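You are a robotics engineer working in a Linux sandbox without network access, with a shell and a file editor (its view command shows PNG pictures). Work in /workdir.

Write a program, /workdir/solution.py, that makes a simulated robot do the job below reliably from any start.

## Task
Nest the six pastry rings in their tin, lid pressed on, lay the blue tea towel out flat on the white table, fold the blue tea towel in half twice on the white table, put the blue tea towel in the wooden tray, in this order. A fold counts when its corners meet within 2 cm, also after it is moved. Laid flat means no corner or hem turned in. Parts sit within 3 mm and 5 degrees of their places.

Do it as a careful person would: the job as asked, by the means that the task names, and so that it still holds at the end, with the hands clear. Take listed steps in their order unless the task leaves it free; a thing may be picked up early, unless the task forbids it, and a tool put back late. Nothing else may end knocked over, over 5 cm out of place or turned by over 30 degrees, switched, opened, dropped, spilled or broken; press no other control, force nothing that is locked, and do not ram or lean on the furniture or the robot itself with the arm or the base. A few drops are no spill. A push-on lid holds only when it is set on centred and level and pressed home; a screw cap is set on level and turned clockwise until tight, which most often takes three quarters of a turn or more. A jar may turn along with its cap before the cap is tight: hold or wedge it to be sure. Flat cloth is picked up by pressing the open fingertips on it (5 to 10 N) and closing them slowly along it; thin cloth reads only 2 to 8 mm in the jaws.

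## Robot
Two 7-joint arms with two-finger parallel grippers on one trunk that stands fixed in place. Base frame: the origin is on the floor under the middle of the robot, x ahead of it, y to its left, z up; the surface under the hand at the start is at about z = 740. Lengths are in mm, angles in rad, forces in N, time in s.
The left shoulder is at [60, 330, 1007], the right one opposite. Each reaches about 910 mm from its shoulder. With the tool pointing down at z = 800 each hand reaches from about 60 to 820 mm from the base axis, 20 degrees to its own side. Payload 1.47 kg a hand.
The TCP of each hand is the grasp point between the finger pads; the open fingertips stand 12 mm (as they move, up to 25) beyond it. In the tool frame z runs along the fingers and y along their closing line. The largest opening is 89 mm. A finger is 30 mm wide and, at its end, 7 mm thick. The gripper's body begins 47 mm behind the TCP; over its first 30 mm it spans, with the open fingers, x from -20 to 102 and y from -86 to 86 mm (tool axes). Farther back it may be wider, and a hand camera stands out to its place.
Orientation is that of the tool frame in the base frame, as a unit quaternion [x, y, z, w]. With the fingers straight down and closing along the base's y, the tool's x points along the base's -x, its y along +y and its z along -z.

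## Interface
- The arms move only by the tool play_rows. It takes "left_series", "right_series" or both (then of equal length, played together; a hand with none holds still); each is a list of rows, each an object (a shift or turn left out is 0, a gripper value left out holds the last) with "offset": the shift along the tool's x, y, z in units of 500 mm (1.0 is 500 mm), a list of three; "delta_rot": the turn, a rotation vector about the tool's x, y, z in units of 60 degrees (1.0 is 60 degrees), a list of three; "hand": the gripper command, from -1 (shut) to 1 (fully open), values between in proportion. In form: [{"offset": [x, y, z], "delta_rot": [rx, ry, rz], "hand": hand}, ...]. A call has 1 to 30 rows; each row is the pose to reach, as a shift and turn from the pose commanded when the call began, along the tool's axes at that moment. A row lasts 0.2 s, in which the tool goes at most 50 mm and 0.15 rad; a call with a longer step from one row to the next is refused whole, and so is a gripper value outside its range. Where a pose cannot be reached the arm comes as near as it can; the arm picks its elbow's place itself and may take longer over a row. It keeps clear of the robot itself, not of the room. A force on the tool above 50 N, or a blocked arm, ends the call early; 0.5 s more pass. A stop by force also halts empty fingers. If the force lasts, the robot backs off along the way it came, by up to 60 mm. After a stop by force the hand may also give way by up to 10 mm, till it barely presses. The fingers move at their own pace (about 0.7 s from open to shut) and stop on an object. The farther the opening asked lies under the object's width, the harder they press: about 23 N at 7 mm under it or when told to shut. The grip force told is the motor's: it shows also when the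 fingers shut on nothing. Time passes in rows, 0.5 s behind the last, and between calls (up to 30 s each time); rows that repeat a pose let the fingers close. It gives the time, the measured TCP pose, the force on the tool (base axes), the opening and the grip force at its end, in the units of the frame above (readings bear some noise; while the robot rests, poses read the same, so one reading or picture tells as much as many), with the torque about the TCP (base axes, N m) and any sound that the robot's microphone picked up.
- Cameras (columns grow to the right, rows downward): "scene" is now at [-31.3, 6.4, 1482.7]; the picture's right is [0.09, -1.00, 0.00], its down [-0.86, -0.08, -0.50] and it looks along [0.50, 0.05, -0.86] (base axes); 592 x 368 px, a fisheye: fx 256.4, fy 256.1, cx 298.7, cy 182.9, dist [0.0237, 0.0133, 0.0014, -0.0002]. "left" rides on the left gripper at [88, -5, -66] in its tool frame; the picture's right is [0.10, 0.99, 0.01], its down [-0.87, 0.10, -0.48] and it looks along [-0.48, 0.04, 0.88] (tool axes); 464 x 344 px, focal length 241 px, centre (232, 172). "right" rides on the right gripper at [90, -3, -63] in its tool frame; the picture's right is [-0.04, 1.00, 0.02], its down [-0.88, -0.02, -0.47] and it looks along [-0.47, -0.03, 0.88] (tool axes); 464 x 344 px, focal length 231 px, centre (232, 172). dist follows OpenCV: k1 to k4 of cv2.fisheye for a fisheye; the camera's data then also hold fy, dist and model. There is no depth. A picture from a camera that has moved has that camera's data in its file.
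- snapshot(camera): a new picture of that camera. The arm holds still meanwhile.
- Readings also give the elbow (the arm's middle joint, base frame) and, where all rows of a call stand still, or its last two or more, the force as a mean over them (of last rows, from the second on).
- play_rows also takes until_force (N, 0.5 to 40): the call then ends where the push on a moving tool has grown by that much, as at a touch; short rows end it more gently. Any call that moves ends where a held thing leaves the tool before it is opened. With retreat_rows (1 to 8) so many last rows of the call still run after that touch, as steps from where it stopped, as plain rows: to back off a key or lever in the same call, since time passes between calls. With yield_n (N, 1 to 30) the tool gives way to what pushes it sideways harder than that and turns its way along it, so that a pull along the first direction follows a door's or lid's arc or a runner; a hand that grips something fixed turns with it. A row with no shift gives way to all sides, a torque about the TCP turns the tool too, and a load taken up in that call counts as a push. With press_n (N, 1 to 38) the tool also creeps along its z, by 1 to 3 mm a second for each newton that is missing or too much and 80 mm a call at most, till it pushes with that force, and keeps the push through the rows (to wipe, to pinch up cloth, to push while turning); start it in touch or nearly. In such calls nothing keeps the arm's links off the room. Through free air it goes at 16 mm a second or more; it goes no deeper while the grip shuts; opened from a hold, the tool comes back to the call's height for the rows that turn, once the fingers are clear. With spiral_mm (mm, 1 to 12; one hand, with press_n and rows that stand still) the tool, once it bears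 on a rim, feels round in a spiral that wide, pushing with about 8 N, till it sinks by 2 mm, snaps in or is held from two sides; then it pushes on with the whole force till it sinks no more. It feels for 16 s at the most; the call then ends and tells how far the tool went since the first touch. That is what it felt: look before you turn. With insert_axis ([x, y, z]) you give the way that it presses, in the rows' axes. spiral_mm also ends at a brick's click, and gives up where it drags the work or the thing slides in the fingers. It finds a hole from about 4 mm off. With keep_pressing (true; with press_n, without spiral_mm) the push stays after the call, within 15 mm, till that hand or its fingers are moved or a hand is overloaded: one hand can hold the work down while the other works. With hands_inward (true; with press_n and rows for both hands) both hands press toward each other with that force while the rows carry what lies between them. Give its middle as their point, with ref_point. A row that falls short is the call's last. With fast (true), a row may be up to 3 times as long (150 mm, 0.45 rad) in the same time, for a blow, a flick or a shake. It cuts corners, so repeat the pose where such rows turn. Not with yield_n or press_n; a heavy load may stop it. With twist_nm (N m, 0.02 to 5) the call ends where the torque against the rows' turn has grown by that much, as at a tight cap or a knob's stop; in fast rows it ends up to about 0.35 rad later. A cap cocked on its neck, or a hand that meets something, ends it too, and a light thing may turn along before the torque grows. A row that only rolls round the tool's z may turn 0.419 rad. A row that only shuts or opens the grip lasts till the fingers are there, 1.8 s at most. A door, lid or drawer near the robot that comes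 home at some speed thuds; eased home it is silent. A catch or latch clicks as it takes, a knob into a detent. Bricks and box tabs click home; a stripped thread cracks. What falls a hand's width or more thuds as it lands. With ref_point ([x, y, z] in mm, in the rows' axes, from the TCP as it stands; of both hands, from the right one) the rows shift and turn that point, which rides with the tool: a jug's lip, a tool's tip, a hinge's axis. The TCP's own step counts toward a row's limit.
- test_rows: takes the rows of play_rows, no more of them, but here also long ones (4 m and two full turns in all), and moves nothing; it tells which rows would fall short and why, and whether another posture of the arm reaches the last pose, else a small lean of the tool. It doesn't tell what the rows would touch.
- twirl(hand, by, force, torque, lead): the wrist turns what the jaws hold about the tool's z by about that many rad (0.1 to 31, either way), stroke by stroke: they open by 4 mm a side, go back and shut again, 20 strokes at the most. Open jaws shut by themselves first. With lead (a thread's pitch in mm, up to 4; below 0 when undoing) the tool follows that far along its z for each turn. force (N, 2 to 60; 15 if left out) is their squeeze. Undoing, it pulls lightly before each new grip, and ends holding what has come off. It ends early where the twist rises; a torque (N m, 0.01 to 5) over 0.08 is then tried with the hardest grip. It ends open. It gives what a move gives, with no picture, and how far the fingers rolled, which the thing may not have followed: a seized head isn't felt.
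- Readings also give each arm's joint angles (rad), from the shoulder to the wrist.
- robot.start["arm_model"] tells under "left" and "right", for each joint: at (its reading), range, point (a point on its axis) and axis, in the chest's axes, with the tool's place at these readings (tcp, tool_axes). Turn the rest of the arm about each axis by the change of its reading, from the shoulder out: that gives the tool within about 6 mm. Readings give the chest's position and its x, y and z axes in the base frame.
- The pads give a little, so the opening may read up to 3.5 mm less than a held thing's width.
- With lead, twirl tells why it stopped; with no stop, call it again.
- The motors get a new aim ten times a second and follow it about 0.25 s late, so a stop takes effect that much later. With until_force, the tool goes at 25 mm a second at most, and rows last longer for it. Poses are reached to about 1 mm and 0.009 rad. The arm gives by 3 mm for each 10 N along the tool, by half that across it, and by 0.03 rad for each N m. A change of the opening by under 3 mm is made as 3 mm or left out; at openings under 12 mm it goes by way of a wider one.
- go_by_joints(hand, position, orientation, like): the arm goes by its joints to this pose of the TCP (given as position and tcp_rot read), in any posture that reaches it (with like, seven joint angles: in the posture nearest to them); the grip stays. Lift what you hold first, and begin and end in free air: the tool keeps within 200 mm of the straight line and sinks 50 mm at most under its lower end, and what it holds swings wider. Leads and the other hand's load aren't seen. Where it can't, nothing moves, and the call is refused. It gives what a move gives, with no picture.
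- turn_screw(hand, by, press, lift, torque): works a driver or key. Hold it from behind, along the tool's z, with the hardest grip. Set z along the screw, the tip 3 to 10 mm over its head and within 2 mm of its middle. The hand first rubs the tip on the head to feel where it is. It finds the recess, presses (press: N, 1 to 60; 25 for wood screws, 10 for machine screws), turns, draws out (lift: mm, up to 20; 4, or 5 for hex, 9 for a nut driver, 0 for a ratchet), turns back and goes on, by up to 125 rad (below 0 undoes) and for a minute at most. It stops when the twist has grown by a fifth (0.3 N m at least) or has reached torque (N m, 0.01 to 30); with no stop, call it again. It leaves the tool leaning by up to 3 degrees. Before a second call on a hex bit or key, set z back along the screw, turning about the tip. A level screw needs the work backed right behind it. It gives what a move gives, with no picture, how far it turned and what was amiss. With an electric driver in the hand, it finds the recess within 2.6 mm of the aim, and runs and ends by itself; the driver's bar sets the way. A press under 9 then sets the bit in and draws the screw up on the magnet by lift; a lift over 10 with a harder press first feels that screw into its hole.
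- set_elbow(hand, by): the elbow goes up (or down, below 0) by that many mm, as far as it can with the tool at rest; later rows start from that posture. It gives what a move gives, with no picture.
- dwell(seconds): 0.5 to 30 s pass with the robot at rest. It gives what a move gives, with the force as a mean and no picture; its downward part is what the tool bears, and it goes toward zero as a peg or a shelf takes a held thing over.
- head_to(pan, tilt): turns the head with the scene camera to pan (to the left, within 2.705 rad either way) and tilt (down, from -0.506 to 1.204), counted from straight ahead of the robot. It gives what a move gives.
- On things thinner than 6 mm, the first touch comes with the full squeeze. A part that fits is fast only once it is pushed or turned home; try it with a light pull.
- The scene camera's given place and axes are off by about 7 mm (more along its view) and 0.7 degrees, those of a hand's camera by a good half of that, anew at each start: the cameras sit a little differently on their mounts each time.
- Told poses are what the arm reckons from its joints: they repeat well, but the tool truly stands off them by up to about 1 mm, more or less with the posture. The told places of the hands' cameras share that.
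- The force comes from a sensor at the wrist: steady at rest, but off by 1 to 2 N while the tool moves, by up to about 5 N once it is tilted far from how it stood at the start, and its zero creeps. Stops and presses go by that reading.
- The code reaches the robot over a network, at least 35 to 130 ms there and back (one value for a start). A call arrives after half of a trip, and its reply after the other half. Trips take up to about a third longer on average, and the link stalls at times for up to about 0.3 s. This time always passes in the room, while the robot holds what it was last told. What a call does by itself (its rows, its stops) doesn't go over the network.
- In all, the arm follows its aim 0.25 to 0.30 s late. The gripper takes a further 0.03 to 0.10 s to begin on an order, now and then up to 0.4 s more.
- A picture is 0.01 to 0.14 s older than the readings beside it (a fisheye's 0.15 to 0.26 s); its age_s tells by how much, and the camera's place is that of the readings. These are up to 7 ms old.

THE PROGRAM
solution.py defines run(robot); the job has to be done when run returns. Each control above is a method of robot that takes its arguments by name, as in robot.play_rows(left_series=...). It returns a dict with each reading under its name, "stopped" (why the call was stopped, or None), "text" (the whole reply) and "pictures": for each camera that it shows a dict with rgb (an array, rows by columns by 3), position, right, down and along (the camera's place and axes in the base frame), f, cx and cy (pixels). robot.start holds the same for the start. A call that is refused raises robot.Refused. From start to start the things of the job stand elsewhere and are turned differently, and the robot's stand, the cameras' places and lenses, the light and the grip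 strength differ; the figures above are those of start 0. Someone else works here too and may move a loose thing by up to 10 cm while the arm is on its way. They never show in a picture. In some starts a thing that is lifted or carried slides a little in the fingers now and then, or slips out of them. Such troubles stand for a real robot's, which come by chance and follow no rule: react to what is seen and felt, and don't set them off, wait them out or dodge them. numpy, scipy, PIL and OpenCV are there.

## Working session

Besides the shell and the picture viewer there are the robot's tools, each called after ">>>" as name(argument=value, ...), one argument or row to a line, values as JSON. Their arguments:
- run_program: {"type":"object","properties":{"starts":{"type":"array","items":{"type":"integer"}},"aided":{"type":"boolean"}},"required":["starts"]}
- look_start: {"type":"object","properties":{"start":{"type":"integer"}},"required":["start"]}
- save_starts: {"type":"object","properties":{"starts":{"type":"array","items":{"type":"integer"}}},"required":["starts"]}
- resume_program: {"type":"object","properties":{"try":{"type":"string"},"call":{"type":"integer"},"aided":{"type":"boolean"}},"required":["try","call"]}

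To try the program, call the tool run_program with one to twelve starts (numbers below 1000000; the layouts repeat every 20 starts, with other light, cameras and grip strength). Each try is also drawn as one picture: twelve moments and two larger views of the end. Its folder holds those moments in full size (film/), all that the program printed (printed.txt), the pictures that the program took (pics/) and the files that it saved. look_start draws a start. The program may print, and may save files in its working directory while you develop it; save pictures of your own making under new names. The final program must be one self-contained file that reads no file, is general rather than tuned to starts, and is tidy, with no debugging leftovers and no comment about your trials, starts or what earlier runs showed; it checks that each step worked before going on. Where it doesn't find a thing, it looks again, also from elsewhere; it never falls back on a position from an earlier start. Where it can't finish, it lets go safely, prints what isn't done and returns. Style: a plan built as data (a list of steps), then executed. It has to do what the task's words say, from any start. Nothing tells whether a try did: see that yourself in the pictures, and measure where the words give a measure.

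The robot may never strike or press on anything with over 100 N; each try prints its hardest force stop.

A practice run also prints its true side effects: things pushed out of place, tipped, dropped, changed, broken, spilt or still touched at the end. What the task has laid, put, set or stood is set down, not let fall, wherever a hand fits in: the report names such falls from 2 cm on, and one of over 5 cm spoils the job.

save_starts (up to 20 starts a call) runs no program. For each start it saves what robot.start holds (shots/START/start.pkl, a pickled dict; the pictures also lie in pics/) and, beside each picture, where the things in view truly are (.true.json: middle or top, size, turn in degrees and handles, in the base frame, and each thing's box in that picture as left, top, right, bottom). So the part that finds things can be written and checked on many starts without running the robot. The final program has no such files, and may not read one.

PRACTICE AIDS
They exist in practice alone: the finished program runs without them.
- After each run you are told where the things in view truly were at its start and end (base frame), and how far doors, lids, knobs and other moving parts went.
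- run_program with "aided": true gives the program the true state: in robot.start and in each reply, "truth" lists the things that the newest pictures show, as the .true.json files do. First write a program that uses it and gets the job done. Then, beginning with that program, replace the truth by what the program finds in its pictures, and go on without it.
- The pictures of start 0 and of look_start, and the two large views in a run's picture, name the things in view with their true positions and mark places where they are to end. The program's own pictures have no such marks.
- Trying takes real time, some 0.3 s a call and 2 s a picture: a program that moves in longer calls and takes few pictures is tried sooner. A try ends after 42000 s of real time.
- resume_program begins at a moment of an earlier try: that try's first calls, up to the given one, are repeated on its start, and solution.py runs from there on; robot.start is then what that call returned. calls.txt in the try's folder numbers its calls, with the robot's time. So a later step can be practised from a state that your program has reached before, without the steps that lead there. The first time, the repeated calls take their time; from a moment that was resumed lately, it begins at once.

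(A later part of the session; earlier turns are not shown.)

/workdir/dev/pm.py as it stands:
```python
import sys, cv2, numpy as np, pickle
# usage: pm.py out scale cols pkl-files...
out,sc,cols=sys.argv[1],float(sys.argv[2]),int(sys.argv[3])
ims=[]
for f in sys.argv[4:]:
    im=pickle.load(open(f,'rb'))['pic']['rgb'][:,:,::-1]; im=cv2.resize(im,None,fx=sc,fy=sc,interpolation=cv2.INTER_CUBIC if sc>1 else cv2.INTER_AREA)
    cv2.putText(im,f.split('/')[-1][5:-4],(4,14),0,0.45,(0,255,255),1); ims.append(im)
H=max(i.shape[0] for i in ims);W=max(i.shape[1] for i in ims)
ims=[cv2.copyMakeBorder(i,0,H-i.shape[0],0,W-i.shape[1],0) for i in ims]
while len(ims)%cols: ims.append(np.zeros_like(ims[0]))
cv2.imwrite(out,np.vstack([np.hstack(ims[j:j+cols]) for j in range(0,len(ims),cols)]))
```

>>> run_program(
  starts=[130,131,132,133,134,135,136,137,138,140,141,148],
  aided=true,
)

```text
start 130: the program ran to its end; ended at 1074 s after 596 calls; force stops 0; side effects: none; picture: runs/108_start130/film.png
truly, at the start (base frame, mm): smallest pastry ring middle [294.0, -119.0, 762.0], turned -157.0 degrees; very small pastry ring middle [364.0, -86.0, 762.0], turned 152.0 degrees; small pastry ring middle [524.0, 116.0, 762.0], turned -133.0 degrees; medium pastry ring middle [355.0, -296.0, 762.0], turned -104.0 degrees; large pastry ring middle [273.0, -365.0, 762.0], turned -139.0 degrees; largest pastry ring middle [357.0, -389.0, 762.0], turned -74.0 degrees; tin lid middle [416.0, 15.0, 761.0], turned 115.0 degrees; blue tea towel middle [555.0, -281.0, 769.0], its own corners [[648.0, -175.0, 748.0], [645.0, -254.0, 775.0], [447.0, -386.0, 750.0], [611.0, -255.0, 785.0]], 19% lying open; white table top [651.0, 106.0, 747.0], turned -97.0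 degrees; linen tray top [411.0, -588.0, 753.0], turned -100.0 degrees; ring tin middle [551.0, 29.0, 766.0], turned -68.0 degrees; green t-shirt middle [564.0, 298.0, 775.0], its own corners (two of the hem, then the upper outer ends) [[608.0, 234.0, 748.0], [525.0, 282.0, 748.0], [635.0, 349.0, 748.0], [613.0, 309.0, 783.0]], the middle of its top edge [604.0, 319.0, 776.0], 22% lying open; wooden tray middle [411.0, -588.0, 762.0], turned -100.0 degrees
truly, at the end (base frame, mm): tin lid middle [552.0, 27.0, 791.0], turned 115.0 degrees; blue tea towel middle [408.0, -581.0, 759.0], its own corners [[314.0, -487.0, 764.0], [310.0, -494.0, 754.0], [311.0, -489.0, 755.0], [324.0, -503.0, 757.0]], 24% lying open; white table top [651.0, 106.0, 747.0], turned -97.0 degrees; linen tray top [414.0, -583.0, 753.0], turned -100.0 degrees; wooden tray middle [414.0, -583.0, 762.0], turned -100.0 degrees
lay the towel out flat: the towel does not lie flat
lay the towel out flat: the towel does not lie flat
lay the towel out flat: the towel does not lie flat
lay the towel out flat: the towel does not lie flat
Done.

start 131: the program ran to its end; ended at 1120 s after 604 calls; force stops 0; side effects: none; picture: runs/108_start131/film.png
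truly, at the start (base frame, mm): smallest pastry ring middle [465.0, 265.0, 750.0], turned -40.0 degrees; very small pastry ring middle [307.0, 222.0, 750.0], turned -88.0 degrees; small pastry ring middle [463.0, 19.0, 750.0], turned -161.0 degrees; medium pastry ring middle [334.0, -43.0, 750.0], turned 29.0 degrees; large pastry ring middle [349.0, -108.0, 750.0], turned 42.0 degrees; largest pastry ring middle [367.0, -189.0, 750.0], turned -27.0 degrees; tin lid middle [405.0, 120.0, 749.0], turned 2.0 degrees; blue tea towel middle [547.0, -86.0, 756.0], its own corners [[629.0, 32.0, 737.0], [657.0, -62.0, 736.0], [446.0, -185.0, 736.0], [561.0, -93.0, 794.0]], 20% lying open; white table top [611.0, 288.0, 735.0], turned -85.0 degrees; linen tray top [567.0, -378.0, 741.0], turned -78.0 degrees; ring tin middle [513.0, 174.0, 754.0], turned -108.0 degrees; wooden tray middle [567.0, -378.0, 750.0], turned -78.0 degrees; green t-shirt middle [487.0, 459.0, 763.0], its own corners (two of the hem, then the upper outer ends) [[544.0, 405.0, 737.0], [453.0, 435.0, 736.0], [546.0, 523.0, 736.0], [533.0, 479.0, 772.0]], the middle of its top edge [522.0, 487.0, 764.0], 22% lying open
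truly, at the end (base frame, mm): tin lid middle [513.0, 175.0, 779.0], turned 2.0 degrees; blue tea towel middle [571.0, -36.0, 737.0], its own corners [[815.0, -189.0, 739.0], [756.0, 95.0, 759.0], [327.0, 117.0, 736.0], [351.0, -202.0, 736.0]], 98% lying open; white table top [611.0, 288.0, 735.0], turned -85.0 degrees; linen tray top [567.0, -378.0, 741.0], turned -78.0 degrees; ring tin middle [513.0, 175.0, 754.0], turned -108.0 degrees; wooden tray middle [567.0, -378.0, 750.0], turned -78.0 degrees
lay the towel out flat: the towel's far corners do not lie open
lay the towel out flat: the towel does not lie flat
lay the towel out flat: the towel's far corners do not lie open
lay the towel out flat: the towel does not lie flat
lay the towel out flat: the towel's far corners do not lie open
lay the towel out flat: the towel does not lie flat
lay the towel out flat: the towel does not lie flat
lay the towel out flat: the towel does not lie flat
time up

start 132: the program ran to its end; ended at 880 s after 464 calls; force stops 0; side effects: none; picture: runs/108_start132/film.png
truly, at the start (base frame, mm): smallest pastry ring middle [496.0, 101.0, 754.0], turned 93.0 degrees; very small pastry ring middle [382.0, -237.0, 754.0], turned -166.0 degrees; small pastry ring middle [597.0, 5.0, 754.0], turned 66.0 degrees; medium pastry ring middle [436.0, 31.0, 754.0], turned -80.0 degrees; large pastry ring middle [455.0, -59.0, 754.0], turned -5.0 degrees; largest pastry ring middle [370.0, -331.0, 754.0], turned -97.0 degrees; tin lid middle [509.0, 193.0, 753.0], turned -103.0 degrees; blue tea towel middle [641.0, -216.0, 761.0], its own corners [[739.0, -103.0, 761.0], [744.0, -202.0, 740.0], [547.0, -325.0, 740.0], [575.0, -144.0, 767.0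]], 23% lying open; white table top [728.0, 169.0, 739.0], turned -95.0 degrees; linen tray top [590.0, -509.0, 745.0], turned -100.0 degrees; ring tin middle [611.0, 84.0, 758.0], turned -134.0 degrees; green t-shirt middle [635.0, 359.0, 768.0], its own corners (two of the hem, then the upper outer ends) [[681.0, 296.0, 741.0], [597.0, 341.0, 741.0], [704.0, 411.0, 740.0], [683.0, 371.0, 776.0]], the middle of its top edge [674.0, 380.0, 768.0], 22% lying open
truly, at the end (base frame, mm): tin lid middle [631.0, 88.0, 783.0], turned -105.0 degrees; blue tea towel middle [593.0, -503.0, 751.0], its own corners [[498.0, -404.0, 749.0], [489.0, -414.0, 747.0], [491.0, -412.0, 746.0], [496.0, -415.0, 755.0]], 25% lying open; white table top [728.0, 169.0, 739.0], turned -95.0 degrees; linen tray top [595.0, -504.0, 745.0], turned -99.0 degrees
nest the very small ring: a part was not in the grip
nest the very small ring: a part did not arrive in the grip
Done.

start 133: the program ran to its end; ended at 698 s after 413 calls; force stops 0; side effects: none; picture: runs/108_start133/film.png
truly, at the start (base frame, mm): smallest pastry ring middle [314.0, -232.0, 763.0], turned 34.0 degrees; very small pastry ring middle [536.0, 55.0, 763.0], turned -136.0 degrees; small pastry ring middle [412.0, 131.0, 763.0], turned -135.0 degrees; medium pastry ring middle [346.0, 217.0, 763.0], turned 81.0 degrees; large pastry ring middle [343.0, 24.0, 763.0], turned 12.0 degrees; largest pastry ring middle [420.0, 296.0, 763.0], turned -80.0 degrees; tin lid middle [353.0, -70.0, 762.0], turned 35.0 degrees; blue tea towel middle [574.0, -89.0, 776.0], its own corners [[648.0, -17.0, 748.0], [668.0, -96.0, 748.0], [456.0, -151.0, 748.0], [653.0, -42.0, 805.0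]], 17% lying open; white table top [659.0, 296.0, 748.0], turned -94.0 degrees; linen tray top [459.0, -383.0, 754.0], turned -81.0 degrees; ring tin middle [565.0, 197.0, 767.0], turned -141.0 degrees; wooden tray middle [459.0, -383.0, 763.0], turned -81.0 degrees; green t-shirt middle [564.0, 484.0, 776.0], its own corners (two of the hem, then the upper outer ends) [[611.0, 422.0, 749.0], [526.0, 466.0, 749.0], [631.0, 538.0, 749.0], [612.0, 497.0, 784.0]], the middle of its top edge [602.0, 506.0, 777.0], 22% lying open
truly, at the end (base frame, mm): tin lid middle [568.0, 197.0, 792.0], turned 35.0 degrees; blue tea towel middle [466.0, -372.0, 757.0], its own corners [[348.0, -309.0, 764.0], [348.0, -305.0, 754.0], [349.0, -303.0, 756.0], [348.0, -306.0, 759.0]], 26% lying open; white table top [659.0, 296.0, 748.0], turned -94.0 degrees; linen tray top [464.0, -374.0, 754.0], turned -81.0 degrees; wooden tray middle [464.0, -374.0, 763.0], turned -81.0 degrees; green t-shirt middle [564.0, 484.0, 776.0], its own corners (two of the hem, then the upper outer ends) [[611.0, 422.0, 749.0], [526.0, 466.0, 749.0], [631.0, 538.0, 749.0], [612.0, 497.0, 784.0]], the middle of its top edge [602.0, 506.0, 777.0], 22% lying open
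nest the very small ring: a part was not in the grip
Done.

start 134: the program ran to its end; ended at 1114 s after 580 calls; force stops 0; side effects: none; picture: runs/108_start134/film.png
truly, at the start (base frame, mm): smallest pastry ring middle [430.0, -17.0, 761.0], turned 21.0 degrees; very small pastry ring middle [426.0, 189.0, 761.0], turned 86.0 degrees; small pastry ring middle [419.0, 109.0, 761.0], turned -160.0 degrees; medium pastry ring middle [407.0, -129.0, 761.0], turned -91.0 degrees; large pastry ring middle [412.0, -200.0, 761.0], turned -109.0 degrees; largest pastry ring middle [437.0, -292.0, 761.0], turned -92.0 degrees; tin lid middle [532.0, 16.0, 760.0], turned -105.0 degrees; blue tea towel middle [631.0, -141.0, 771.0], its own corners [[736.0, -60.0, 746.0], [730.0, -158.0, 751.0], [519.0, -229.0, 746.0], [692.0, -119.0, 796.0]], 18% lying open; white table top [675.0, 236.0, 746.0], turned -92.0 degrees; linen tray top [567.0, -457.0, 752.0], turned -87.0 degrees; ring tin middle [585.0, 148.0, 765.0], turned -60.0 degrees; green t-shirt middle [571.0, 420.0, 774.0], its own corners (two of the hem, then the upper outer ends) [[621.0, 360.0, 747.0], [534.0, 400.0, 747.0], [636.0, 477.0, 747.0], [618.0, 435.0, 782.0]], the middle of its top edge [608.0, 444.0, 775.0], 22% lying open
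truly, at the end (base frame, mm): tin lid middle [586.0, 147.0, 790.0], turned -105.0 degrees; blue tea towel middle [465.0, -150.0, 764.0], its own corners [[451.0, -306.0, 758.0], [483.0, -150.0, 751.0], [491.0, -132.0, 806.0], [452.0, -171.0, 751.0]], 23% lying open; white table top [675.0, 236.0, 746.0], turned -92.0 degrees; linen tray top [567.0, -457.0, 752.0], turned -87.0 degrees; wooden tray middle [567.0, -457.0, 761.0], turned -87.0 degrees; ring tin middle [586.0, 147.0, 765.0], turned -60.0 degrees
lay the towel out flat: e held thing left the tool; the commanded pose is now the measured one
lay the towel out flat: the towel does not lie flat
lay the towel out flat: the towel's far corners do not lie open
lay the towel out flat: the towel does not lie flat
lay the towel out flat: e held thing left the tool; the commanded pose is now the measured one
lay the towel out flat: the towel does not lie flat
lay the towel out flat: e held thing left the tool; the commanded pose is now the measured one
lay the towel out flat: the towel does not lie flat
time up

start 135: the program ran to its end; ended at 1064 s after 607 calls; force stops 0; side effects: none; picture: runs/108_start135/film.png
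truly, at the start (base frame, mm): smallest pastry ring middle [318.0, -199.0, 758.0], turned -40.0 degrees; very small pastry ring middle [436.0, 339.0, 758.0], turned 92.0 degrees; small pastry ring middle [350.0, 280.0, 758.0], turned -139.0 degrees; medium pastry ring middle [350.0, -51.0, 758.0], turned -81.0 degrees; large pastry ring middle [351.0, 147.0, 758.0], turned -122.0 degrees; largest pastry ring middle [386.0, -219.0, 758.0], turned -85.0 degrees; tin lid middle [523.0, 127.0, 757.0], turned 103.0 degrees; blue tea towel middle [544.0, -58.0, 766.0], its own corners [[619.0, 41.0, 744.0], [642.0, -49.0, 745.0], [440.0, -174.0, 744.0], [608.0, -9.0, 799.0]], 19% lying open; white table top [558.0, 334.0, 743.0], turned -85.0 degrees; linen tray top [563.0, -342.0, 749.0], turned -70.0 degrees; ring tin middle [466.0, 236.0, 762.0], turned -56.0 degrees; green t-shirt middle [433.0, 504.0, 771.0], its own corners (two of the hem, then the upper outer ends) [[490.0, 451.0, 745.0], [398.0, 480.0, 744.0], [491.0, 569.0, 744.0], [478.0, 525.0, 780.0]], the middle of its top edge [467.0, 532.0, 772.0], 22% lying open; wooden tray middle [563.0, -342.0, 758.0], turned -70.0 degrees
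truly, at the end (base frame, mm): tin lid middle [468.0, 236.0, 787.0], turned 103.0 degrees; blue tea towel middle [565.0, -338.0, 754.0], its own corners [[434.0, -295.0, 761.0], [434.0, -306.0, 756.0], [435.0, -290.0, 753.0], [463.0, -304.0, 753.0]], 26% lying open; white table top [558.0, 334.0, 743.0], turned -85.0 degrees; linen tray top [564.0, -338.0, 749.0], turned -72.0 degrees; green t-shirt middle [433.0, 504.0, 771.0], its own corners (two of the hem, then the upper outer ends) [[490.0, 451.0, 745.0], [398.0, 480.0, 744.0], [491.0, 569.0, 744.0], [478.0, 525.0, 780.0]], the middle of its top edge [467.0, 532.0, 772.0], 22% lying open
lay the towel out flat: e held thing left the tool; the commanded pose is now the measured one
lay the towel out flat: the towel does not lie flat
fold the towel in half again: an arm did not get to its place
fold the towel in half again: the towel does not lie squarely folded
fold the towel in half again: an arm did not get to its place
fold the towel in half again: the towel does not lie squarely folded
fold the towel in half again: an arm did not get to its place
fold the towel in half again: the towel does not lie squarely folded
Done.

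start 136: the program ran to its end; ended at 921 s after 489 calls; force stops 0; side effects: none; picture: runs/108_start136/film.png
truly, at the start (base frame, mm): smallest pastry ring middle [455.0, 109.0, 756.0], turned -87.0 degrees; very small pastry ring middle [464.0, -8.0, 756.0], turned -138.0 degrees; small pastry ring middle [333.0, -242.0, 756.0], turned -170.0 degrees; medium pastry ring middle [396.0, -155.0, 756.0], turned -101.0 degrees; large pastry ring middle [338.0, -90.0, 756.0], turned -56.0 degrees; largest pastry ring middle [348.0, -342.0, 756.0], turned 113.0 degrees; tin lid middle [333.0, 230.0, 755.0], turned 126.0 degrees; blue tea towel middle [582.0, -134.0, 767.0], its own corners [[672.0, -34.0, 742.0], [681.0, -128.0, 741.0], [477.0, -227.0, 741.0], [640.0, -70.0, 802.0]], 18% lying open; white table top [607.0, 246.0, 741.0], turned -86.0 degrees; linen tray top [562.0, -446.0, 747.0], turned -83.0 degrees; ring tin middle [511.0, 152.0, 760.0], turned -35.0 degrees; wooden tray middle [562.0, -446.0, 756.0], turned -83.0 degrees; green t-shirt middle [486.0, 418.0, 769.0], its own corners (two of the hem, then the upper outer ends) [[541.0, 364.0, 742.0], [451.0, 395.0, 742.0], [545.0, 481.0, 742.0], [532.0, 438.0, 777.0]], the middle of its top edge [521.0, 445.0, 770.0], 22% lying open
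truly, at the end (base frame, mm): tin lid middle [514.0, 152.0, 785.0], turned 127.0 degrees; blue tea towel middle [569.0, -438.0, 751.0], its own corners [[450.0, -376.0, 759.0], [447.0, -375.0, 748.0], [448.0, -371.0, 749.0], [447.0, -379.0, 760.0]], 26% lying open; white table top [607.0, 246.0, 741.0], turned -86.0 degrees; linen tray top [568.0, -438.0, 747.0], turned -83.0 degrees; green t-shirt middle [486.0, 418.0, 769.0], its own corners (two of the hem, then the upper outer ends) [[541.0, 364.0, 742.0], [451.0, 395.0, 742.0], [545.0, 481.0, 742.0], [532.0, 438.0, 777.0]], the middle of its top edge [521.0, 445.0, 770.0], 22% lying open
press the lid on: a part was not in the grip
lay the towel out flat: e held thing left the tool; the commanded pose is now the measured one
lay the towel out flat: the towel does not lie flat
Done.

start 137: the program ran to its end; ended at 668 s after 371 calls; force stops 0; side effects: none; picture: runs/108_start137/film.png
truly, at the start (base frame, mm): smallest pastry ring middle [407.0, 177.0, 746.0], turned -85.0 degrees; very small pastry ring middle [351.0, 150.0, 746.0], turned 104.0 degrees; small pastry ring middle [354.0, 93.0, 746.0], turned -60.0 degrees; medium pastry ring middle [317.0, -96.0, 746.0], turned -15.0 degrees; large pastry ring middle [334.0, 4.0, 746.0], turned -107.0 degrees; largest pastry ring middle [328.0, -192.0, 746.0], turned -86.0 degrees; tin lid middle [403.0, 263.0, 745.0], turned 82.0 degrees; blue tea towel middle [578.0, -27.0, 753.0], its own corners [[684.0, 87.0, 755.0], [681.0, 0.0, 732.0], [485.0, -156.0, 732.0], [623.0, 24.0, 783.0]], 20% lying open; white table top [620.0, 351.0, 731.0], turned -90.0 degrees; linen tray top [520.0, -358.0, 737.0], turned -88.0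 degrees; ring tin middle [511.0, 254.0, 750.0], turned -63.0 degrees; wooden tray middle [520.0, -358.0, 746.0], turned -88.0 degrees; green t-shirt middle [511.0, 532.0, 759.0], its own corners (two of the hem, then the upper outer ends) [[563.0, 473.0, 733.0], [475.0, 511.0, 732.0], [575.0, 590.0, 732.0], [558.0, 548.0, 767.0]], the middle of its top edge [548.0, 556.0, 760.0], 22% lying open
truly, at the end (base frame, mm): tin lid middle [512.0, 253.0, 775.0], turned 82.0 degrees; blue tea towel middle [526.0, -351.0, 740.0], its own corners [[411.0, -284.0, 748.0], [409.0, -281.0, 739.0], [412.0, -276.0, 740.0], [413.0, -277.0, 748.0]], 26% lying open; white table top [620.0, 351.0, 731.0], turned -90.0 degrees; linen tray top [528.0, -350.0, 737.0], turned -87.0 degrees; green t-shirt middle [511.0, 532.0, 759.0], its own corners (two of the hem, then the upper outer ends) [[563.0, 473.0, 733.0], [475.0, 511.0, 732.0], [575.0, 590.0, 732.0], [558.0, 548.0, 767.0]], the middle of its top edge [548.0, 556.0, 760.0], 22% lying open
nest the largest ring: a part did not arrive in the grip
Done.

start 138: the program ran to its end; ended at 678 s after 380 calls; force stops 0; side effects: none; picture: runs/108_start138/film.png
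truly, at the start (base frame, mm): smallest pastry ring middle [310.0, -44.0, 759.0], turned -99.0 degrees; very small pastry ring middle [329.0, 131.0, 759.0], turned 17.0 degrees; small pastry ring middle [437.0, 146.0, 759.0], turned 47.0 degrees; medium pastry ring middle [330.0, -190.0, 759.0], turned 147.0 degrees; large pastry ring middle [439.0, 352.0, 759.0], turned 87.0 degrees; largest pastry ring middle [398.0, -156.0, 759.0], turned -87.0 degrees; tin lid middle [359.0, 225.0, 758.0], turned -43.0 degrees; blue tea towel middle [511.0, 3.0, 768.0], its own corners [[584.0, 110.0, 745.0], [604.0, 17.0, 745.0], [400.0, -78.0, 745.0], [583.0, 41.0, 777.0]], 18% lying open; white table top [577.0, 393.0, 744.0], turned -85.0 degrees; linen tray top [497.0, -326.0, 750.0], turned -84.0 degrees; ring tin middle [480.0, 278.0, 763.0], turned -102.0 degrees; green t-shirt middle [452.0, 563.0, 772.0], its own corners (two of the hem, then the upper outer ends) [[509.0, 510.0, 745.0], [417.0, 539.0, 745.0], [510.0, 628.0, 745.0], [497.0, 584.0, 780.0]], the middle of its top edge [486.0, 591.0, 773.0], 22% lying open; wooden tray middle [497.0, -326.0, 759.0], turned -84.0 degrees
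truly, at the end (base frame, mm): tin lid middle [482.0, 279.0, 788.0], turned -43.0 degrees; blue tea towel middle [497.0, -324.0, 754.0], its own corners [[382.0, -255.0, 765.0], [377.0, -261.0, 751.0], [384.0, -249.0, 752.0], [380.0, -253.0, 763.0]], 26% lying open; white table top [577.0, 393.0, 744.0], turned -85.0 degrees; linen tray top [497.0, -321.0, 750.0], turned -84.0 degrees; green t-shirt middle [452.0, 563.0, 772.0], its own corners (two of the hem, then the upper outer ends) [[509.0, 510.0, 745.0], [417.0, 539.0, 745.0], [510.0, 628.0, 745.0], [497.0, 584.0, 780.0]], the middle of its top edge [486.0, 591.0, 773.0], 22% lying open; wooden tray middle [497.0, -321.0, 759.0], turned -84.0 degrees; ring tin middle [482.0, 279.0, 763.0], turned -102.0 degrees
Done.

start 140: the program ran to its end; ended at 894 s after 488 calls; force stops 1, the hardest at 60 N; side effects: none; picture: runs/108_start140/film.png
truly, at the start (base frame, mm): smallest pastry ring middle [458.0, 148.0, 749.0], turned -138.0 degrees; very small pastry ring middle [397.0, -103.0, 749.0], turned -126.0 degrees; small pastry ring middle [386.0, 46.0, 749.0], turned -3.0 degrees; medium pastry ring middle [412.0, 328.0, 749.0], turned 118.0 degrees; large pastry ring middle [631.0, 111.0, 749.0], turned 9.0 degrees; largest pastry ring middle [502.0, -196.0, 749.0], turned -89.0 degrees; tin lid middle [428.0, 243.0, 748.0], turned -159.0 degrees; blue tea towel middle [645.0, -49.0, 758.0], its own corners [[736.0, 48.0, 735.0], [753.0, -44.0, 735.0], [528.0, -127.0, 735.0], [679.0, -43.0, 775.0]], 19% lying open; white table top [662.0, 359.0, 734.0], turned -84.0 degrees; linen tray top [658.0, -350.0, 740.0], turned -75.0 degrees; ring tin middle [581.0,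 253.0, 753.0], turned -68.0 degrees; wooden tray middle [658.0, -350.0, 749.0], turned -75.0 degrees; green t-shirt middle [535.0, 528.0, 763.0], its own corners (two of the hem, then the upper outer ends) [[592.0, 475.0, 736.0], [501.0, 503.0, 735.0], [592.0, 593.0, 735.0], [580.0, 549.0, 771.0]], the middle of its top edge [569.0, 556.0, 763.0], 22% lying open
truly, at the end (base frame, mm): tin lid middle [584.0, 251.0, 778.0], turned -159.0 degrees; blue tea towel middle [665.0, -341.0, 744.0], its own corners [[539.0, -305.0, 757.0], [531.0, -303.0, 743.0], [533.0, -301.0, 744.0], [538.0, -298.0, 746.0]], 26% lying open; white table top [662.0, 359.0, 734.0], turned -84.0 degrees; linen tray top [658.0, -341.0, 740.0], turned -76.0 degrees; green t-shirt middle [535.0, 528.0, 763.0], its own corners (two of the hem, then the upper outer ends) [[592.0, 475.0, 736.0], [501.0, 503.0, 735.0], [592.0, 593.0, 735.0], [580.0, 549.0, 771.0]], the middle of its top edge [569.0, 556.0, 763.0], 22% lying open
nest the smallest ring: a part was not in the grip
lay the towel out flat: s are from after the stop); the commanded pose is now the measured one
lay the towel out flat: the towel does not lie flat
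Done.

start 141: the program ran to its end; ended at 837 s after 492 calls; force stops 1, the hardest at 66 N; side effects: none; picture: runs/108_start141/film.png
truly, at the start (base frame, mm): smallest pastry ring middle [216.0, -105.0, 756.0], turned 157.0 degrees; very small pastry ring middle [342.0, 108.0, 756.0], turned 133.0 degrees; small pastry ring middle [484.0, 111.0, 756.0], turned -119.0 degrees; medium pastry ring middle [306.0, -34.0, 756.0], turned 166.0 degrees; large pastry ring middle [354.0, 206.0, 756.0], turned -99.0 degrees; largest pastry ring middle [328.0, -202.0, 756.0], turned -94.0 degrees; tin lid middle [383.0, 297.0, 755.0], turned -33.0 degrees; blue tea towel middle [469.0, -25.0, 765.0], its own corners [[562.0, 70.0, 742.0], [576.0, -19.0, 742.0], [366.0, -115.0, 742.0], [527.0, 20.0, 784.0]], 18% lying open; white table top [580.0, 320.0, 741.0], turned -94.0 degrees; linen tray top [425.0, -375.0, 747.0], turned -96.0 degrees; ring tin middle [486.0, 218.0, 760.0], turned -150.0 degrees; wooden tray middle [425.0, -375.0, 756.0], turned -96.0 degrees; green t-shirt middle [484.0, 508.0, 769.0], its own corners (two of the hem, then the upper outer ends) [[531.0, 447.0, 742.0], [446.0, 490.0, 742.0], [551.0, 562.0, 742.0], [532.0, 521.0, 777.0]], the middle of its top edge [522.0, 530.0, 770.0], 22% lying open
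truly, at the end (base frame, mm): tin lid middle [489.0, 218.0, 785.0], turned -32.0 degrees; blue tea towel middle [294.0, -23.0, 741.0], its own corners [[205.0, 154.0, 735.0], [182.0, -171.0, 711.0], [173.0, -174.0, 716.0], [208.0, 155.0, 745.0]], 49% lying open; white table top [580.0, 320.0, 741.0], turned -94.0 degrees; linen tray top [425.0, -375.0, 747.0], turned -96.0 degrees; ring tin middle [489.0, 218.0, 760.0], turned -149.0 degrees; wooden tray middle [425.0, -375.0, 756.0], turned -96.0 degrees; green t-shirt middle [484.0, 508.0, 769.0], its own corners (two of the hem, then the upper outer ends) [[531.0, 447.0, 742.0], [446.0, 490.0, 742.0], [551.0, 562.0, 742.0], [532.0, 521.0, 777.0]], the middle of its top edge [522.0, 530.0, 770.0], 22% lying open
fold the towel in half again: an arm did not get to its place
fold the towel in half again: the towel does not lie squarely folded
fold the towel in half again: an arm did not get to its place
fold the towel in half again: the towel does not lie squarely folded
fold the towel in half again: an arm did not get to its place
fold the towel in half again: the towel does not lie squarely folded
fold the towel in half again: an arm did not get to its place
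fold the towel in half again: the towel does not lie squarely folded
fold the towel in half again: an arm did not get to its place
fold the towel in half again: the towel does not lie squarely folded
Not done: fold the towel in half again; put the towel in the tray; slide the tray back to its place

start 148: the program ran to its end; ended at 753 s after 408 calls; force stops 0; side effects: none; picture: runs/108_start148/film.png
truly, at the start (base frame, mm): smallest pastry ring middle [474.0, 29.0, 764.0], turned -151.0 degrees; very small pastry ring middle [306.0, 112.0, 764.0], turned 53.0 degrees; small pastry ring middle [300.0, -129.0, 764.0], turned 176.0 degrees; medium pastry ring middle [362.0, 27.0, 764.0], turned 71.0 degrees; large pastry ring middle [490.0, -241.0, 764.0], turned -107.0 degrees; largest pastry ring middle [308.0, -233.0, 764.0], turned 128.0 degrees; tin lid middle [352.0, 178.0, 763.0], turned 179.0 degrees; blue tea towel middle [499.0, -67.0, 774.0], its own corners [[614.0, 8.0, 755.0], [578.0, -75.0, 757.0], [382.0, -146.0, 750.0], [582.0, -14.0, 797.0]], 16% lying open; white table top [566.0, 264.0, 749.0], turned -90.0 degrees; linen tray top [441.0, -435.0, 755.0], turned -87.0 degrees; ring tin middle [479.0, 169.0, 768.0], turned -139.0 degrees; wooden tray middle [441.0, -435.0, 764.0], turned -87.0 degrees
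truly, at the end (base frame, mm): tin lid middle [482.0, 170.0, 793.0], turned 179.0 degrees; blue tea towel middle [443.0, -427.0, 759.0], its own corners [[329.0, -351.0, 767.0], [334.0, -356.0, 756.0], [333.0, -350.0, 757.0], [331.0, -348.0, 766.0]], 26% lying open; white table top [566.0, 264.0, 749.0], turned -90.0 degrees; linen tray top [444.0, -427.0, 755.0], turned -87.0 degrees; green t-shirt middle [456.0, 444.0, 777.0], its own corners (two of the hem, then the upper outer ends) [[508.0, 386.0, 751.0], [419.0, 423.0, 750.0], [519.0, 503.0, 750.0], [503.0, 461.0, 785.0]], the middle of its top edge [492.0, 469.0, 778.0], 22% lying open; wooden tray middle [444.0, -427.0, 764.0], turned -87.0 degrees
Done.
```

```bash
cd /workdir; python3 dev/t36.py runs/108_* 2>&1 | cut -c1-200; python3 dev/t37.py runs/108_* 2>&1 | cut -c1-220 | sed 's/z\[[^]]*\]//'; python3 dev/rl.py reach runs/108_* | cut -c1-210
```

```text
108_start130 136 call #576 gaps 21 21 20 grip 4.40, 4.40) [[-115, 76, 11], [-118, 69, 1], [-119, 74, 2], [-102, 62, 4]] ('[243, 154, 230, 149]', '8.9') top 21.0
108_start132 106 call #446 gaps 15 20 12 grip 3.90, 4.80) [[-113, 82, 4], [-120, 71, 2], [-118, 73, 1], [-113, 70, 10]] ('[240, 149, 231, 164]', '12.4') top 39.0
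108_start133 97 call #393 gaps 13 16 10 grip 4.40, 5.60) [[-105, 83, 10], [-104, 86, 0], [-102, 88, 2], [-104, 85, 5]] ('[231, 166, 230, 164]', '6.7') top 16.0
108_start135 134 call #587 gaps 32 32 31 grip 4.30, 4.80) [[-111, 82, 12], [-113, 71, 6], [-108, 86, 4], [-86, 64, 4]] ('[238, 167, 230, 178]', '7.5') top 24.0
108_start136 111 call #469 gaps 15 15 12 grip 4.50, 4.80) [[-110, 77, 11], [-112, 78, 1], [-110, 82, 1], [-114, 75, 11]] ('[234, 157, 229, 171]', '5.5') top 32.0
108_start137 89 call #351 gaps 12 14 11 grip 4.30, 4.30) [[-114, 73, 11], [-116, 75, 2], [-112, 81, 3], [-111, 80, 11]] ('[235, 164, 228, 166]', '5.1') top 16.0
108_start138 90 call #361 gaps 20 21 16 grip 5.20, 4.90) [[-109, 78, 15], [-114, 72, 1], [-106, 83, 2], [-111, 80, 13]] ('[235, 167, 227, 175]', '7.6') top 20.0
108_start140 108 call #469 gaps 20 19 13 grip 4.50, 4.50) [[-108, 65, 15], [-114, 68, 4], [-111, 70, 4], [-107, 72, 5]] ('[235, 164, 230, 166]', '7.6') top 18.0
108_start148 93 call #389 gaps 14 13 13 grip 4.30, 6.50) [[-110, 83, 11], [-105, 78, 1], [-106, 83, 2], [-108, 86, 11]] ('[236, 170, 231, 176]', '4.7') top 16.0
108_130:125 #507 skew -9  | f1 R(1,4|2) L(2,1|7) | slid R(0,4|3) L(-15,3|11)#477 | grips 3.2 3.2 | f2 (0,0|4) (5,-1|2) (-3,5|11) (13,17|4) gap 21
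108_132:95 #386 skew 12  | f1 R(-1,-8|4) L(-1,-9|3) | slid R(-3,-8|6) L(-6,-10|6)#359 | grips 2.8 2.5 | f2 (0,0|2) (-3,-2|0) (-1,10|9) (-12,9|2) gap 15
108_133:88 #333 skew 0  | f1 R(-2,1|0) L(1,4|7) | slid R(-2,2|-1) L(-11,7|6)#305 | grips 3.6 2.4 | f2 (0,0|2) (3,-4|0) (3,1|13) (3,-1|7) gap 13
108_135:125 #525 skew -6  | f1 R(-1,7|1) L(0,5|6) | slid R(-3,8|0) L(-24,17|12)#492 | grips 3.6 2.9 | f2 (0,0|5) (17,-8|7) (-1,-2|9) (18,23|4) gap 32
108_136:100 #403 skew 0  | f1 R(0,3|1) L(-1,3|3) | slid R(-1,3|0) L(-1,5|1)#375 | grips 3.2 2.8 | f2 (0,0|2) (9,-6|2) (2,6|11) (7,-1|14) gap 15
108_137:80 #291 skew 2  | f1 R(-1,3|1) L(1,3|2) | slid R(-2,4|0) L(1,3|2)#264 | grips 2.8 2.4 | f2 (0,0|8) (5,-6|5) (3,3|13) (-1,3|12) gap 12
108_138:81 #302 skew 2  | f1 R(-2,4|0) L(3,2|5) | slid R(-3,4|2) L(1,4|2)#271 | grips 3.2 2.9 | f2 (0,0|1) (13,-9|1) (4,-3|18) (2,-5|12) gap 20
108_140:99 #409 skew 0  | f1 R(0,0|2) L(1,4|18) | slid R(-1,1|2) L(-11,6|12)#382 | grips 3.2 2.9 | f2 (0,0|5) (4,-5|5) (-1,9|18) (-2,7|5) gap 20
108_148:82 #325 skew 3  | f1 R(-3,4|1) L(2,3|1) | slid R(-3,5|-2) L(2,4|3)#293 | grips 2.7 2.7 | f2 (0,0|1) (6,-3|1) (-3,-1|12) (-4,-2|11) gap 14
108_132 press #323 play 12 l[852,-42,770] f[-1,1,-1] o0.0 r[372,-288,765] f[1,1,4] o0.0 !left row 9: the arm is stretched; short by 1.0 mm and 0.0 rad elbow[320.1, 205.9, 932.1] 
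108_135 an #391 play 5 l[430,144,823] f[0,0,0] o46.3 !left row 3:  the other arm; short by 6.0 mm and 0.0 rad elbow[126.1, 303.1, 1295.9] 
108_135 an #423 play 5 l[431,143,823] f[0,0,1] o45.6 !left row 3:  the other arm; short by 6.0 mm and 0.0 rad elbow[128.1, 304.2, 1296.1] 
108_135 an #461 play 5 l[424,144,825] f[0,0,1] o46.3 !left row 3:  the other arm; short by 7.0 mm and 0.0 rad elbow[123.0, 309.0, 1297.0] 
108_135 scoop #500 play 5 l[422,143,802] f[0,0,1] o46.1 !left row 4:  the other arm; short by 10.0 mm and 0.0 rad elbow[194.3, 418.9, 1257.8] 
108_140 scoop #206 play 6 l[603,-159,796] f[0,0,0] o52.0 !left row 5:  the other arm; short by 9.0 mm and 0.0 rad elbow[250.0, 112.0, 1076.9] 
108_141 an #315 play 5 l[423,117,814] f[0,-1,0] o45.5 !left row 4:  the other arm; short by 22.0 mm and 0.0 rad elbow[133.8, 294.0, 1293.0] 
108_141 an #356 play 5 l[415,117,825] f[0,-1,0] o46.0 !left row 3:  the other arm; short by 12.0 mm and 0.0 rad elbow[126.9, 303.9, 1296.1] 
108_141 an #392 play 5 l[419,115,821] f[1,-1,0] o46.3 !left row 3:  the other arm; short by 6.0 mm and 0.0 rad elbow[133.9, 304.1, 1294.0] 
108_141 an #434 play 5 l[416,115,820] f[1,-1,0] o46.0 !left row 3:  the other arm; short by 7.0 mm and 0.0 rad elbow[127.0, 296.0, 1295.2] 
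108_141 an #469 play 5 l[421,117,823] f[1,-1,1] o45.5 !left row 3:  the other arm; short by 7.0 mm and 0.0 rad elbow[132.1, 304.9, 1295.0] 
```

```bash
cd /workdir && for s in 140 141; do n=$(grep -m1 "from after the stop" runs/108_start$s/log.txt | sed 's/ *#\([0-9]*\).*/\1/'); grep -m1 "from after the stop" runs/108_start$s/log.txt | cut -c1-130; python3 dev/rl.py 108_$s $((n-5)) $((n+1)) | cut -c1-190; done
```

```text
  #228 play 2  t=357 real 3.7 ol passed its limit at 60 N (the readings are from after the stop); th   ('l', [515.4, 90.1, 1241.8]
#223 play 10 l[519,107,1240] f[0,-3,0] o2.9 r[539,-103,1244] f[0,3,0] o2.4  
#224 play 10 l[519,108,1240] f[0,-3,0] o2.9 r[540,-102,1243] f[0,3,0] o2.4  
#225 play 10 l[519,108,1240] f[0,-3,0] o2.9 r[540,-102,1243] f[0,3,0] o2.4  
< stretch (., 265) -> 208.66 (2.90, 2.40)
< hang (., 235, 265, (1.20, 0.70)) -> 208.66 TOWEL [[501, 150, 794], [561, -107, 766], [507, -69, 1157], [518,
< hanging_width (.) -> 284.18 TOWEL [[499, 151, 794], [563, -107, 766], [508, -69, 1157], [518, 112, 1214]] op
  ! clearance -21 slack 2
#227 play 30 l[516,93,1243] f[6,-39,0] o2.9 r[534,-92,1244] f[-6,39,0] o4.0  
#228 play 2 l[515,90,1242] f[1,-10,0] o2.9 r[532,-88,1243] f[-2,9,-1] o2.4  
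STUCK stopped in row 2 (right hand): the force on the tool passed its limit at 60 N (the readings are from aft
  ! clearance 12 slack 14
#229 play 2 l[493,83,1189] f[2,-11,0] o2.9 r[512,-91,1189] f[-2,11,0] o2.4  
  ! clearance 12 slack 6
  #271 play 12 {'press_n': 6} t=479 real 3.6 ol passed its limit at 66 N (the readings are from after the stop); th   ('l', [701.5
#266 play 8 l[491,100,1024] f[0,-1,0] o88.9 r[471,-164,1024] f[0,0,0] o88.9  
< sheet (., 0, 16) -> (Sheet([[219, -192], [682, -219], [711, 101], [239, 137]] blunt[6, 13, 16, 6] sides[464,
#269 play 14 l[676,70,788] f[0,-1,0] o0.0 r[256,-160,789] f[1,-1,0] o0.0  
#270 play 7 l[700,92,775] f[0,-1,0] o0.0 r[232,-181,775] f[0,0,-1] o0.0  
#271 play 12 l[702,91,767] f[1,-1,1] o0.0 r[234,-180,767] f[0,0,1] o0.0  
#272 play 3 l[699,91,828] f[0,-1,0] o0.0 r[230,-182,828] f[1,0,0] o0.0  
< press (., {left:Tip([711.6, 101.1] to-140 a1.57), right:Tip([219.1, -192.1] to42 a1.57)}) -> None (0.00, 0.0
```

```bash
cd /workdir && for s in 130 131 134; do echo == $s; grep -n "^STUCK\|^STEP lay\|^< lay_flat\|^< take_corners\|^< draw_back\|^< open_out\|^< untw\|^< fit_sheet" runs/108_start$s/log.txt | sed 's/< fit_sheet.*\]\] blunt/blunt/; s/, /,/g; s/TOWEL.*\]\]//' | cut -c1-110; done
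```

```text
== 130
301:STEP lay the towel out flat call 190 min 6
443:< untwist (.,left) -> (247.50,(3,1.20))  open 0.11
454:< open_out (.,[562.0,-299.3]) -> None  open 0.46
463:< take_corners (.,220,1) -> True  open 0.42
474:< lay_flat (.) -> None  open 0.88
481:blunt[17,10,13,7] sides[413,325,444,328] flaw17.5)  open 0.88
482:STUCK the towel does not lie flat
498:blunt[18,10,14,7] sides[414,326,444,328] flaw18.1)  open 0.88
499:STUCK the towel does not lie flat
500:STEP lay the towel out flat call 306 min 19
513:< take_corners (.,120,-1) -> False  open 0.88
614:< untwist (.,left) -> (263.90,(3,1.20))  open 0.1
619:< open_out (.,[566.5,-244.5]) -> None  open 0.51
637:< take_corners (.,220,1) -> True  open 0.47
649:< lay_flat (.) -> None  open 0.98
656:blunt[2,34,7,4] sides[466,324,470,329] flaw34.1)  open 0.98
665:< draw_back (.) -> None  open 0.99
670:blunt[2,36,8,3] sides[468,328,472,329] flaw36.3)  open 0.99
671:STUCK the towel does not lie flat
687:blunt[1,36,7,4] sides[467,328,472,330] flaw35.8)  open 0.99
688:STUCK the towel does not lie flat
689:STEP lay the towel out flat call 406 min 30
711:< take_corners (.,120,-1) -> True  open 0.97
722:< lay_flat (.) -> None  open 0.99
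730:blunt[12,7,12,6] sides[464,322,474,331] flaw12.4)  open 0.99
739:< draw_back (.) -> None  open 1.0
744:blunt[10,8,13,5] sides[468,327,474,330] flaw12.5)  open 1.0
760:blunt[8,7,5,5] sides[468,328,472,331] flaw8.5)  open 1.0
767:blunt[10,7,5,5] sides[468,327,472,331] flaw9.6)  open 1.0
775:blunt[9,7,5,5] sides[468,327,472,331] flaw8.9)  open 1.0
791:blunt[11,2,2,5] sides[236,331,236,331] flaw10.7)  open 0.51
797:blunt[9,2,2,5] sides[236,331,235,332] flaw8.6)  open 0.51
809:blunt[1,2,3,2] sides[211,333,209,329] flaw2.8)  open 0.5
870:blunt[5,4,3,5] sides[173,237,168,229] flaw5.5)  open 0.26
876:blunt[5,4,3,6] sides[173,238,168,228] flaw5.5)  open 0.26
898:blunt[0,6,4,1] sides[135,238,137,229] flaw5.6)  open 0.26
982:blunt[8,1,5,5] sides[243,154,230,149] flaw8.9)  open 0.24
1015:blunt[3,1,6,4] sides[237,164,230,157] flaw5.8)  open 0.24
== 131
211:STEP lay the towel out flat call 141 min 5
337:< untwist (.,left) -> (265.04,(0.70,1.20))  open 0.11
342:< open_out (.,[549.9,-92.5]) -> None  open 0.42
346:< take_corners (.,220,1) -> False  open 0.42
347:STUCK the towel's far corners do not lie open
366:blunt[3,40,1,37] sides[431,137,379,181] flaw40.4)  open 0.42
367:STUCK the towel does not lie flat
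368:STEP lay the towel out flat call 228 min 15
504:< untwist (.,left) -> (265.36,(3,1.20))  open 0.08
509:< open_out (.,[474.9,73.6]) -> None  open 0.49
513:< take_corners (.,220,1) -> False  open 0.49
514:STUCK the towel's far corners do not lie open
530:blunt[15,11,5,4] sides[251,321,209,341] flaw14.9)  open 0.49
531:STUCK the towel does not lie flat
532:STEP lay the towel out flat call 327 min 28
715:< untwist (.,right) -> (254.95,(1.20,3))  open 0.1
720:< open_out (.,[437.5,-30.6]) -> None  open 0.38
724:< take_corners (.,220,1) -> False  open 0.38
725:STUCK the towel's far corners do not lie open
741:blunt[7,35,95,1] sides[186,346,256,295] flaw95.1)  open 0.38
742:STUCK the towel does not lie flat
743:STEP lay the towel out flat call 444 min 43
996:< untwist (.,left) -> (264.78,(3,1.20))  open 0.07
1007:< open_out (.,[410.1,-70.3]) -> None  open 0.53
1016:< take_corners (.,220,1) -> True  open 0.49
1034:< lay_flat (.) -> None  open 0.98
1041:blunt[15,7,43,10] sides[471,326,468,329] flaw43.2)  open 0.98
1042:STUCK the towel does not lie flat
1058:blunt[16,8,44,10] sides[471,327,469,329] flaw43.5)  open 0.98
1059:STUCK the towel does not lie flat
== 134
249:STEP lay the towel out flat call 162 min 5
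395:STUCK stopped in row 9 (left hand): the held thing left the tool; the commanded pose is now the measured o
415:blunt[6,92,2,5] sides[167,299,96,292] flaw92.5)  open 0.19
416:STUCK the towel does not lie flat
417:STEP lay the towel out flat call 272 min 20
649:< untwist (.,right) -> (265.10,(1.20,3))  open 0.09
654:< open_out (.,[640.7,-170.2]) -> None  open 0.37
658:< take_corners (.,220,1) -> False  open 0.37
659:STUCK the towel's far corners do not lie open
675:blunt[1,21,176,2] sides[201,380,303,278] flaw176.3)  open 0.37
676:STUCK the towel does not lie flat
677:STEP lay the towel out flat call 432 min 44
825:STUCK stopped in row 8 (left hand): the held thing left the tool; the commanded pose is now the measured o
856:blunt[6,113,4,4] sides[226,199,173,218] flaw113.1)  open 0.17
857:STUCK the towel does not lie flat
858:STEP lay the towel out flat call 538 min 56
919:STUCK stopped in row 30 (left hand): the held thing left the tool; the commanded pose is now the measured 
936:blunt[13,33,12,24] sides[215,170,165,230] flaw32.9)  open 0.23
937:STUCK the towel does not lie flat
```

```bash
cd /workdir && ls runs/108_start131/snap_*take_corners* runs/108_start134/snap_*take_corners* runs/108_start131/snap_*hanging_w* runs/108_start134/snap_*hanging_w* | sed 's/runs.108_start//' | tr '\n' ' '; grep -h "^< hanging_width\|^< take_next_corner\|^< take_short_edge" runs/108_start131/log.txt runs/108_start134/log.txt | sed 's/, /,/g' | cut -c1-150
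```

```text
131/snap_053_scene_hanging_width.pkl 131/snap_054_scene_hanging_width.pkl 131/snap_055_left_take_corners.pkl 131/snap_056_right_take_corners.pkl 131/snap_075_scene_hanging_width.pkl 131/snap_076_scene_hanging_width.pkl 131/snap_077_left_take_corners.pkl 131/snap_078_right_take_corners.pkl 131/snap_099_scene_hanging_width.pkl 131/snap_100_scene_hanging_width.pkl 131/snap_101_left_take_corners.pkl 131/snap_102_right_take_corners.pkl 131/snap_125_scene_hanging_width.pkl 131/snap_126_scene_hanging_width.pkl 131/snap_127_left_take_corners.pkl 131/snap_128_right_take_corners.pkl 134/snap_093_scene_hanging_width.pkl 134/snap_094_scene_hanging_width.pkl 134/snap_095_left_take_corners.pkl 134/snap_096_right_take_corners.pkl < take_next_corner (.,right) -> True TOWEL [[665,-33,738],[606,-241,778],[584,49,767],[621,181,861]] open 0.3
< take_short_edge (.,[549.9,-92.5]) -> left TOWEL [[665,-33,738],[606,-241,778],[584,49,767],[621,181,861]] open 0.3
< hanging_width (.) -> 112.12 TOWEL [[467,53,805],[488,110,744],[512,40,960],[466,78,1222]] open 0.11
< hanging_width (.) -> 111.06 TOWEL [[514,67,802],[434,69,745],[424,70,953],[463,69,1221]] open 0.12
< take_next_corner (.,right) -> True TOWEL [[484,-105,736],[636,-234,748],[481,8,760],[597,163,869]] open 0.46
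< take_short_edge (.,[474.9,73.6]) -> left TOWEL [[484,-105,736],[636,-234,748],[481,8,760],[597,163,869]] open 0.46
< hanging_width (.) -> 198.88 TOWEL [[474,-117,863],[461,-167,793],[481,-172,1226],[480,76,1229]] open 0.09
< hanging_width (.) -> 326.00 TOWEL [[450,147,831],[456,-164,796],[483,-193,1227],[457,47,1229]] open 0.08
< take_next_corner (.,left) -> True TOWEL [[570,121,746],[532,-56,749],[625,-324,859],[496,-163,776]] open 0.39
< take_short_edge (.,[437.5,-30.6]) -> right TOWEL [[570,121,746],[532,-56,749],[625,-324,859],[496,-163,776]] open 0.39
< hanging_width (.) -> 245.82 TOWEL [[479,37,800],[419,-178,905],[486,-232,1197],[463,64,1241]] open 0.11
< hanging_width (.) -> 320.53 TOWEL [[466,2,807],[438,-264,894],[434,-137,1254],[461,75,1241]] open 0.1
< take_next_corner (.,right) -> True TOWEL [[540,-44,770],[649,-165,752],[685,41,741],[629,135,867]] open 0.29
< take_next_corner (.,right) -> True TOWEL [[645,-151,748],[525,-129,756],[621,184,866],[502,30,755]] open 0.4
< take_short_edge (.,[410.1,-70.3]) -> left TOWEL [[645,-151,748],[525,-129,756],[621,184,866],[502,30,755]] open 0.4
< hanging_width (.) -> 243.53 TOWEL [[503,-203,784],[528,47,825],[467,62,1225],[483,-175,1220]] open 0.1
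< hanging_width (.) -> 312.24 TOWEL [[481,-195,785],[470,113,815],[463,70,1227],[483,-190,1221]] open 0.08
< take_next_corner (.,left) -> True TOWEL [[520,-139,746],[616,32,794],[550,-228,773],[638,-380,878]] open 0.34
< take_next_corner (.,left) -> True TOWEL [[692,-353,883],[573,-252,774],[640,65,771],[659,-189,748]] open 0.32
< take_next_corner (.,left) -> True TOWEL [[588,17,773],[595,-71,746],[674,-335,873],[585,-234,781]] open 0.26
< take_next_corner (.,left) -> True TOWEL [[536,-193,779],[631,-347,860],[512,-131,758],[668,20,760]] open 0.43
< take_short_edge (.,[640.7,-170.2]) -> right TOWEL [[536,-193,779],[631,-347,860],[512,-131,758],[668,20,760]] open 0.43
< hanging_width (.) -> 204.35 TOWEL [[496,29,1242],[501,-247,1217],[499,-27,945],[476,-119,813]] open 0.09
< hanging_width (.) -> 265.35 TOWEL [[497,44,1242],[468,-209,1233],[588,-227,902],[485,-114,816]] open 0.09
< take_next_corner (.,left) -> True TOWEL [[630,14,793],[561,-41,746],[653,-391,871],[564,-255,778]] open 0.36
```

```bash
cd /workdir && a=runs/108_start131/snap_; b=runs/108_start134/snap_; python3 dev/pm.py /tmp/a.png 0.8 4 ${a}051* ${a}052* ${a}054* ${a}055* ${a}075* ${a}076* ${a}077* ${a}078* ${a}099* ${a}100* ${a}101* ${a}102* ${b}093* ${b}094* ${b}095* ${b}096*
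```

```text
(no output)
```

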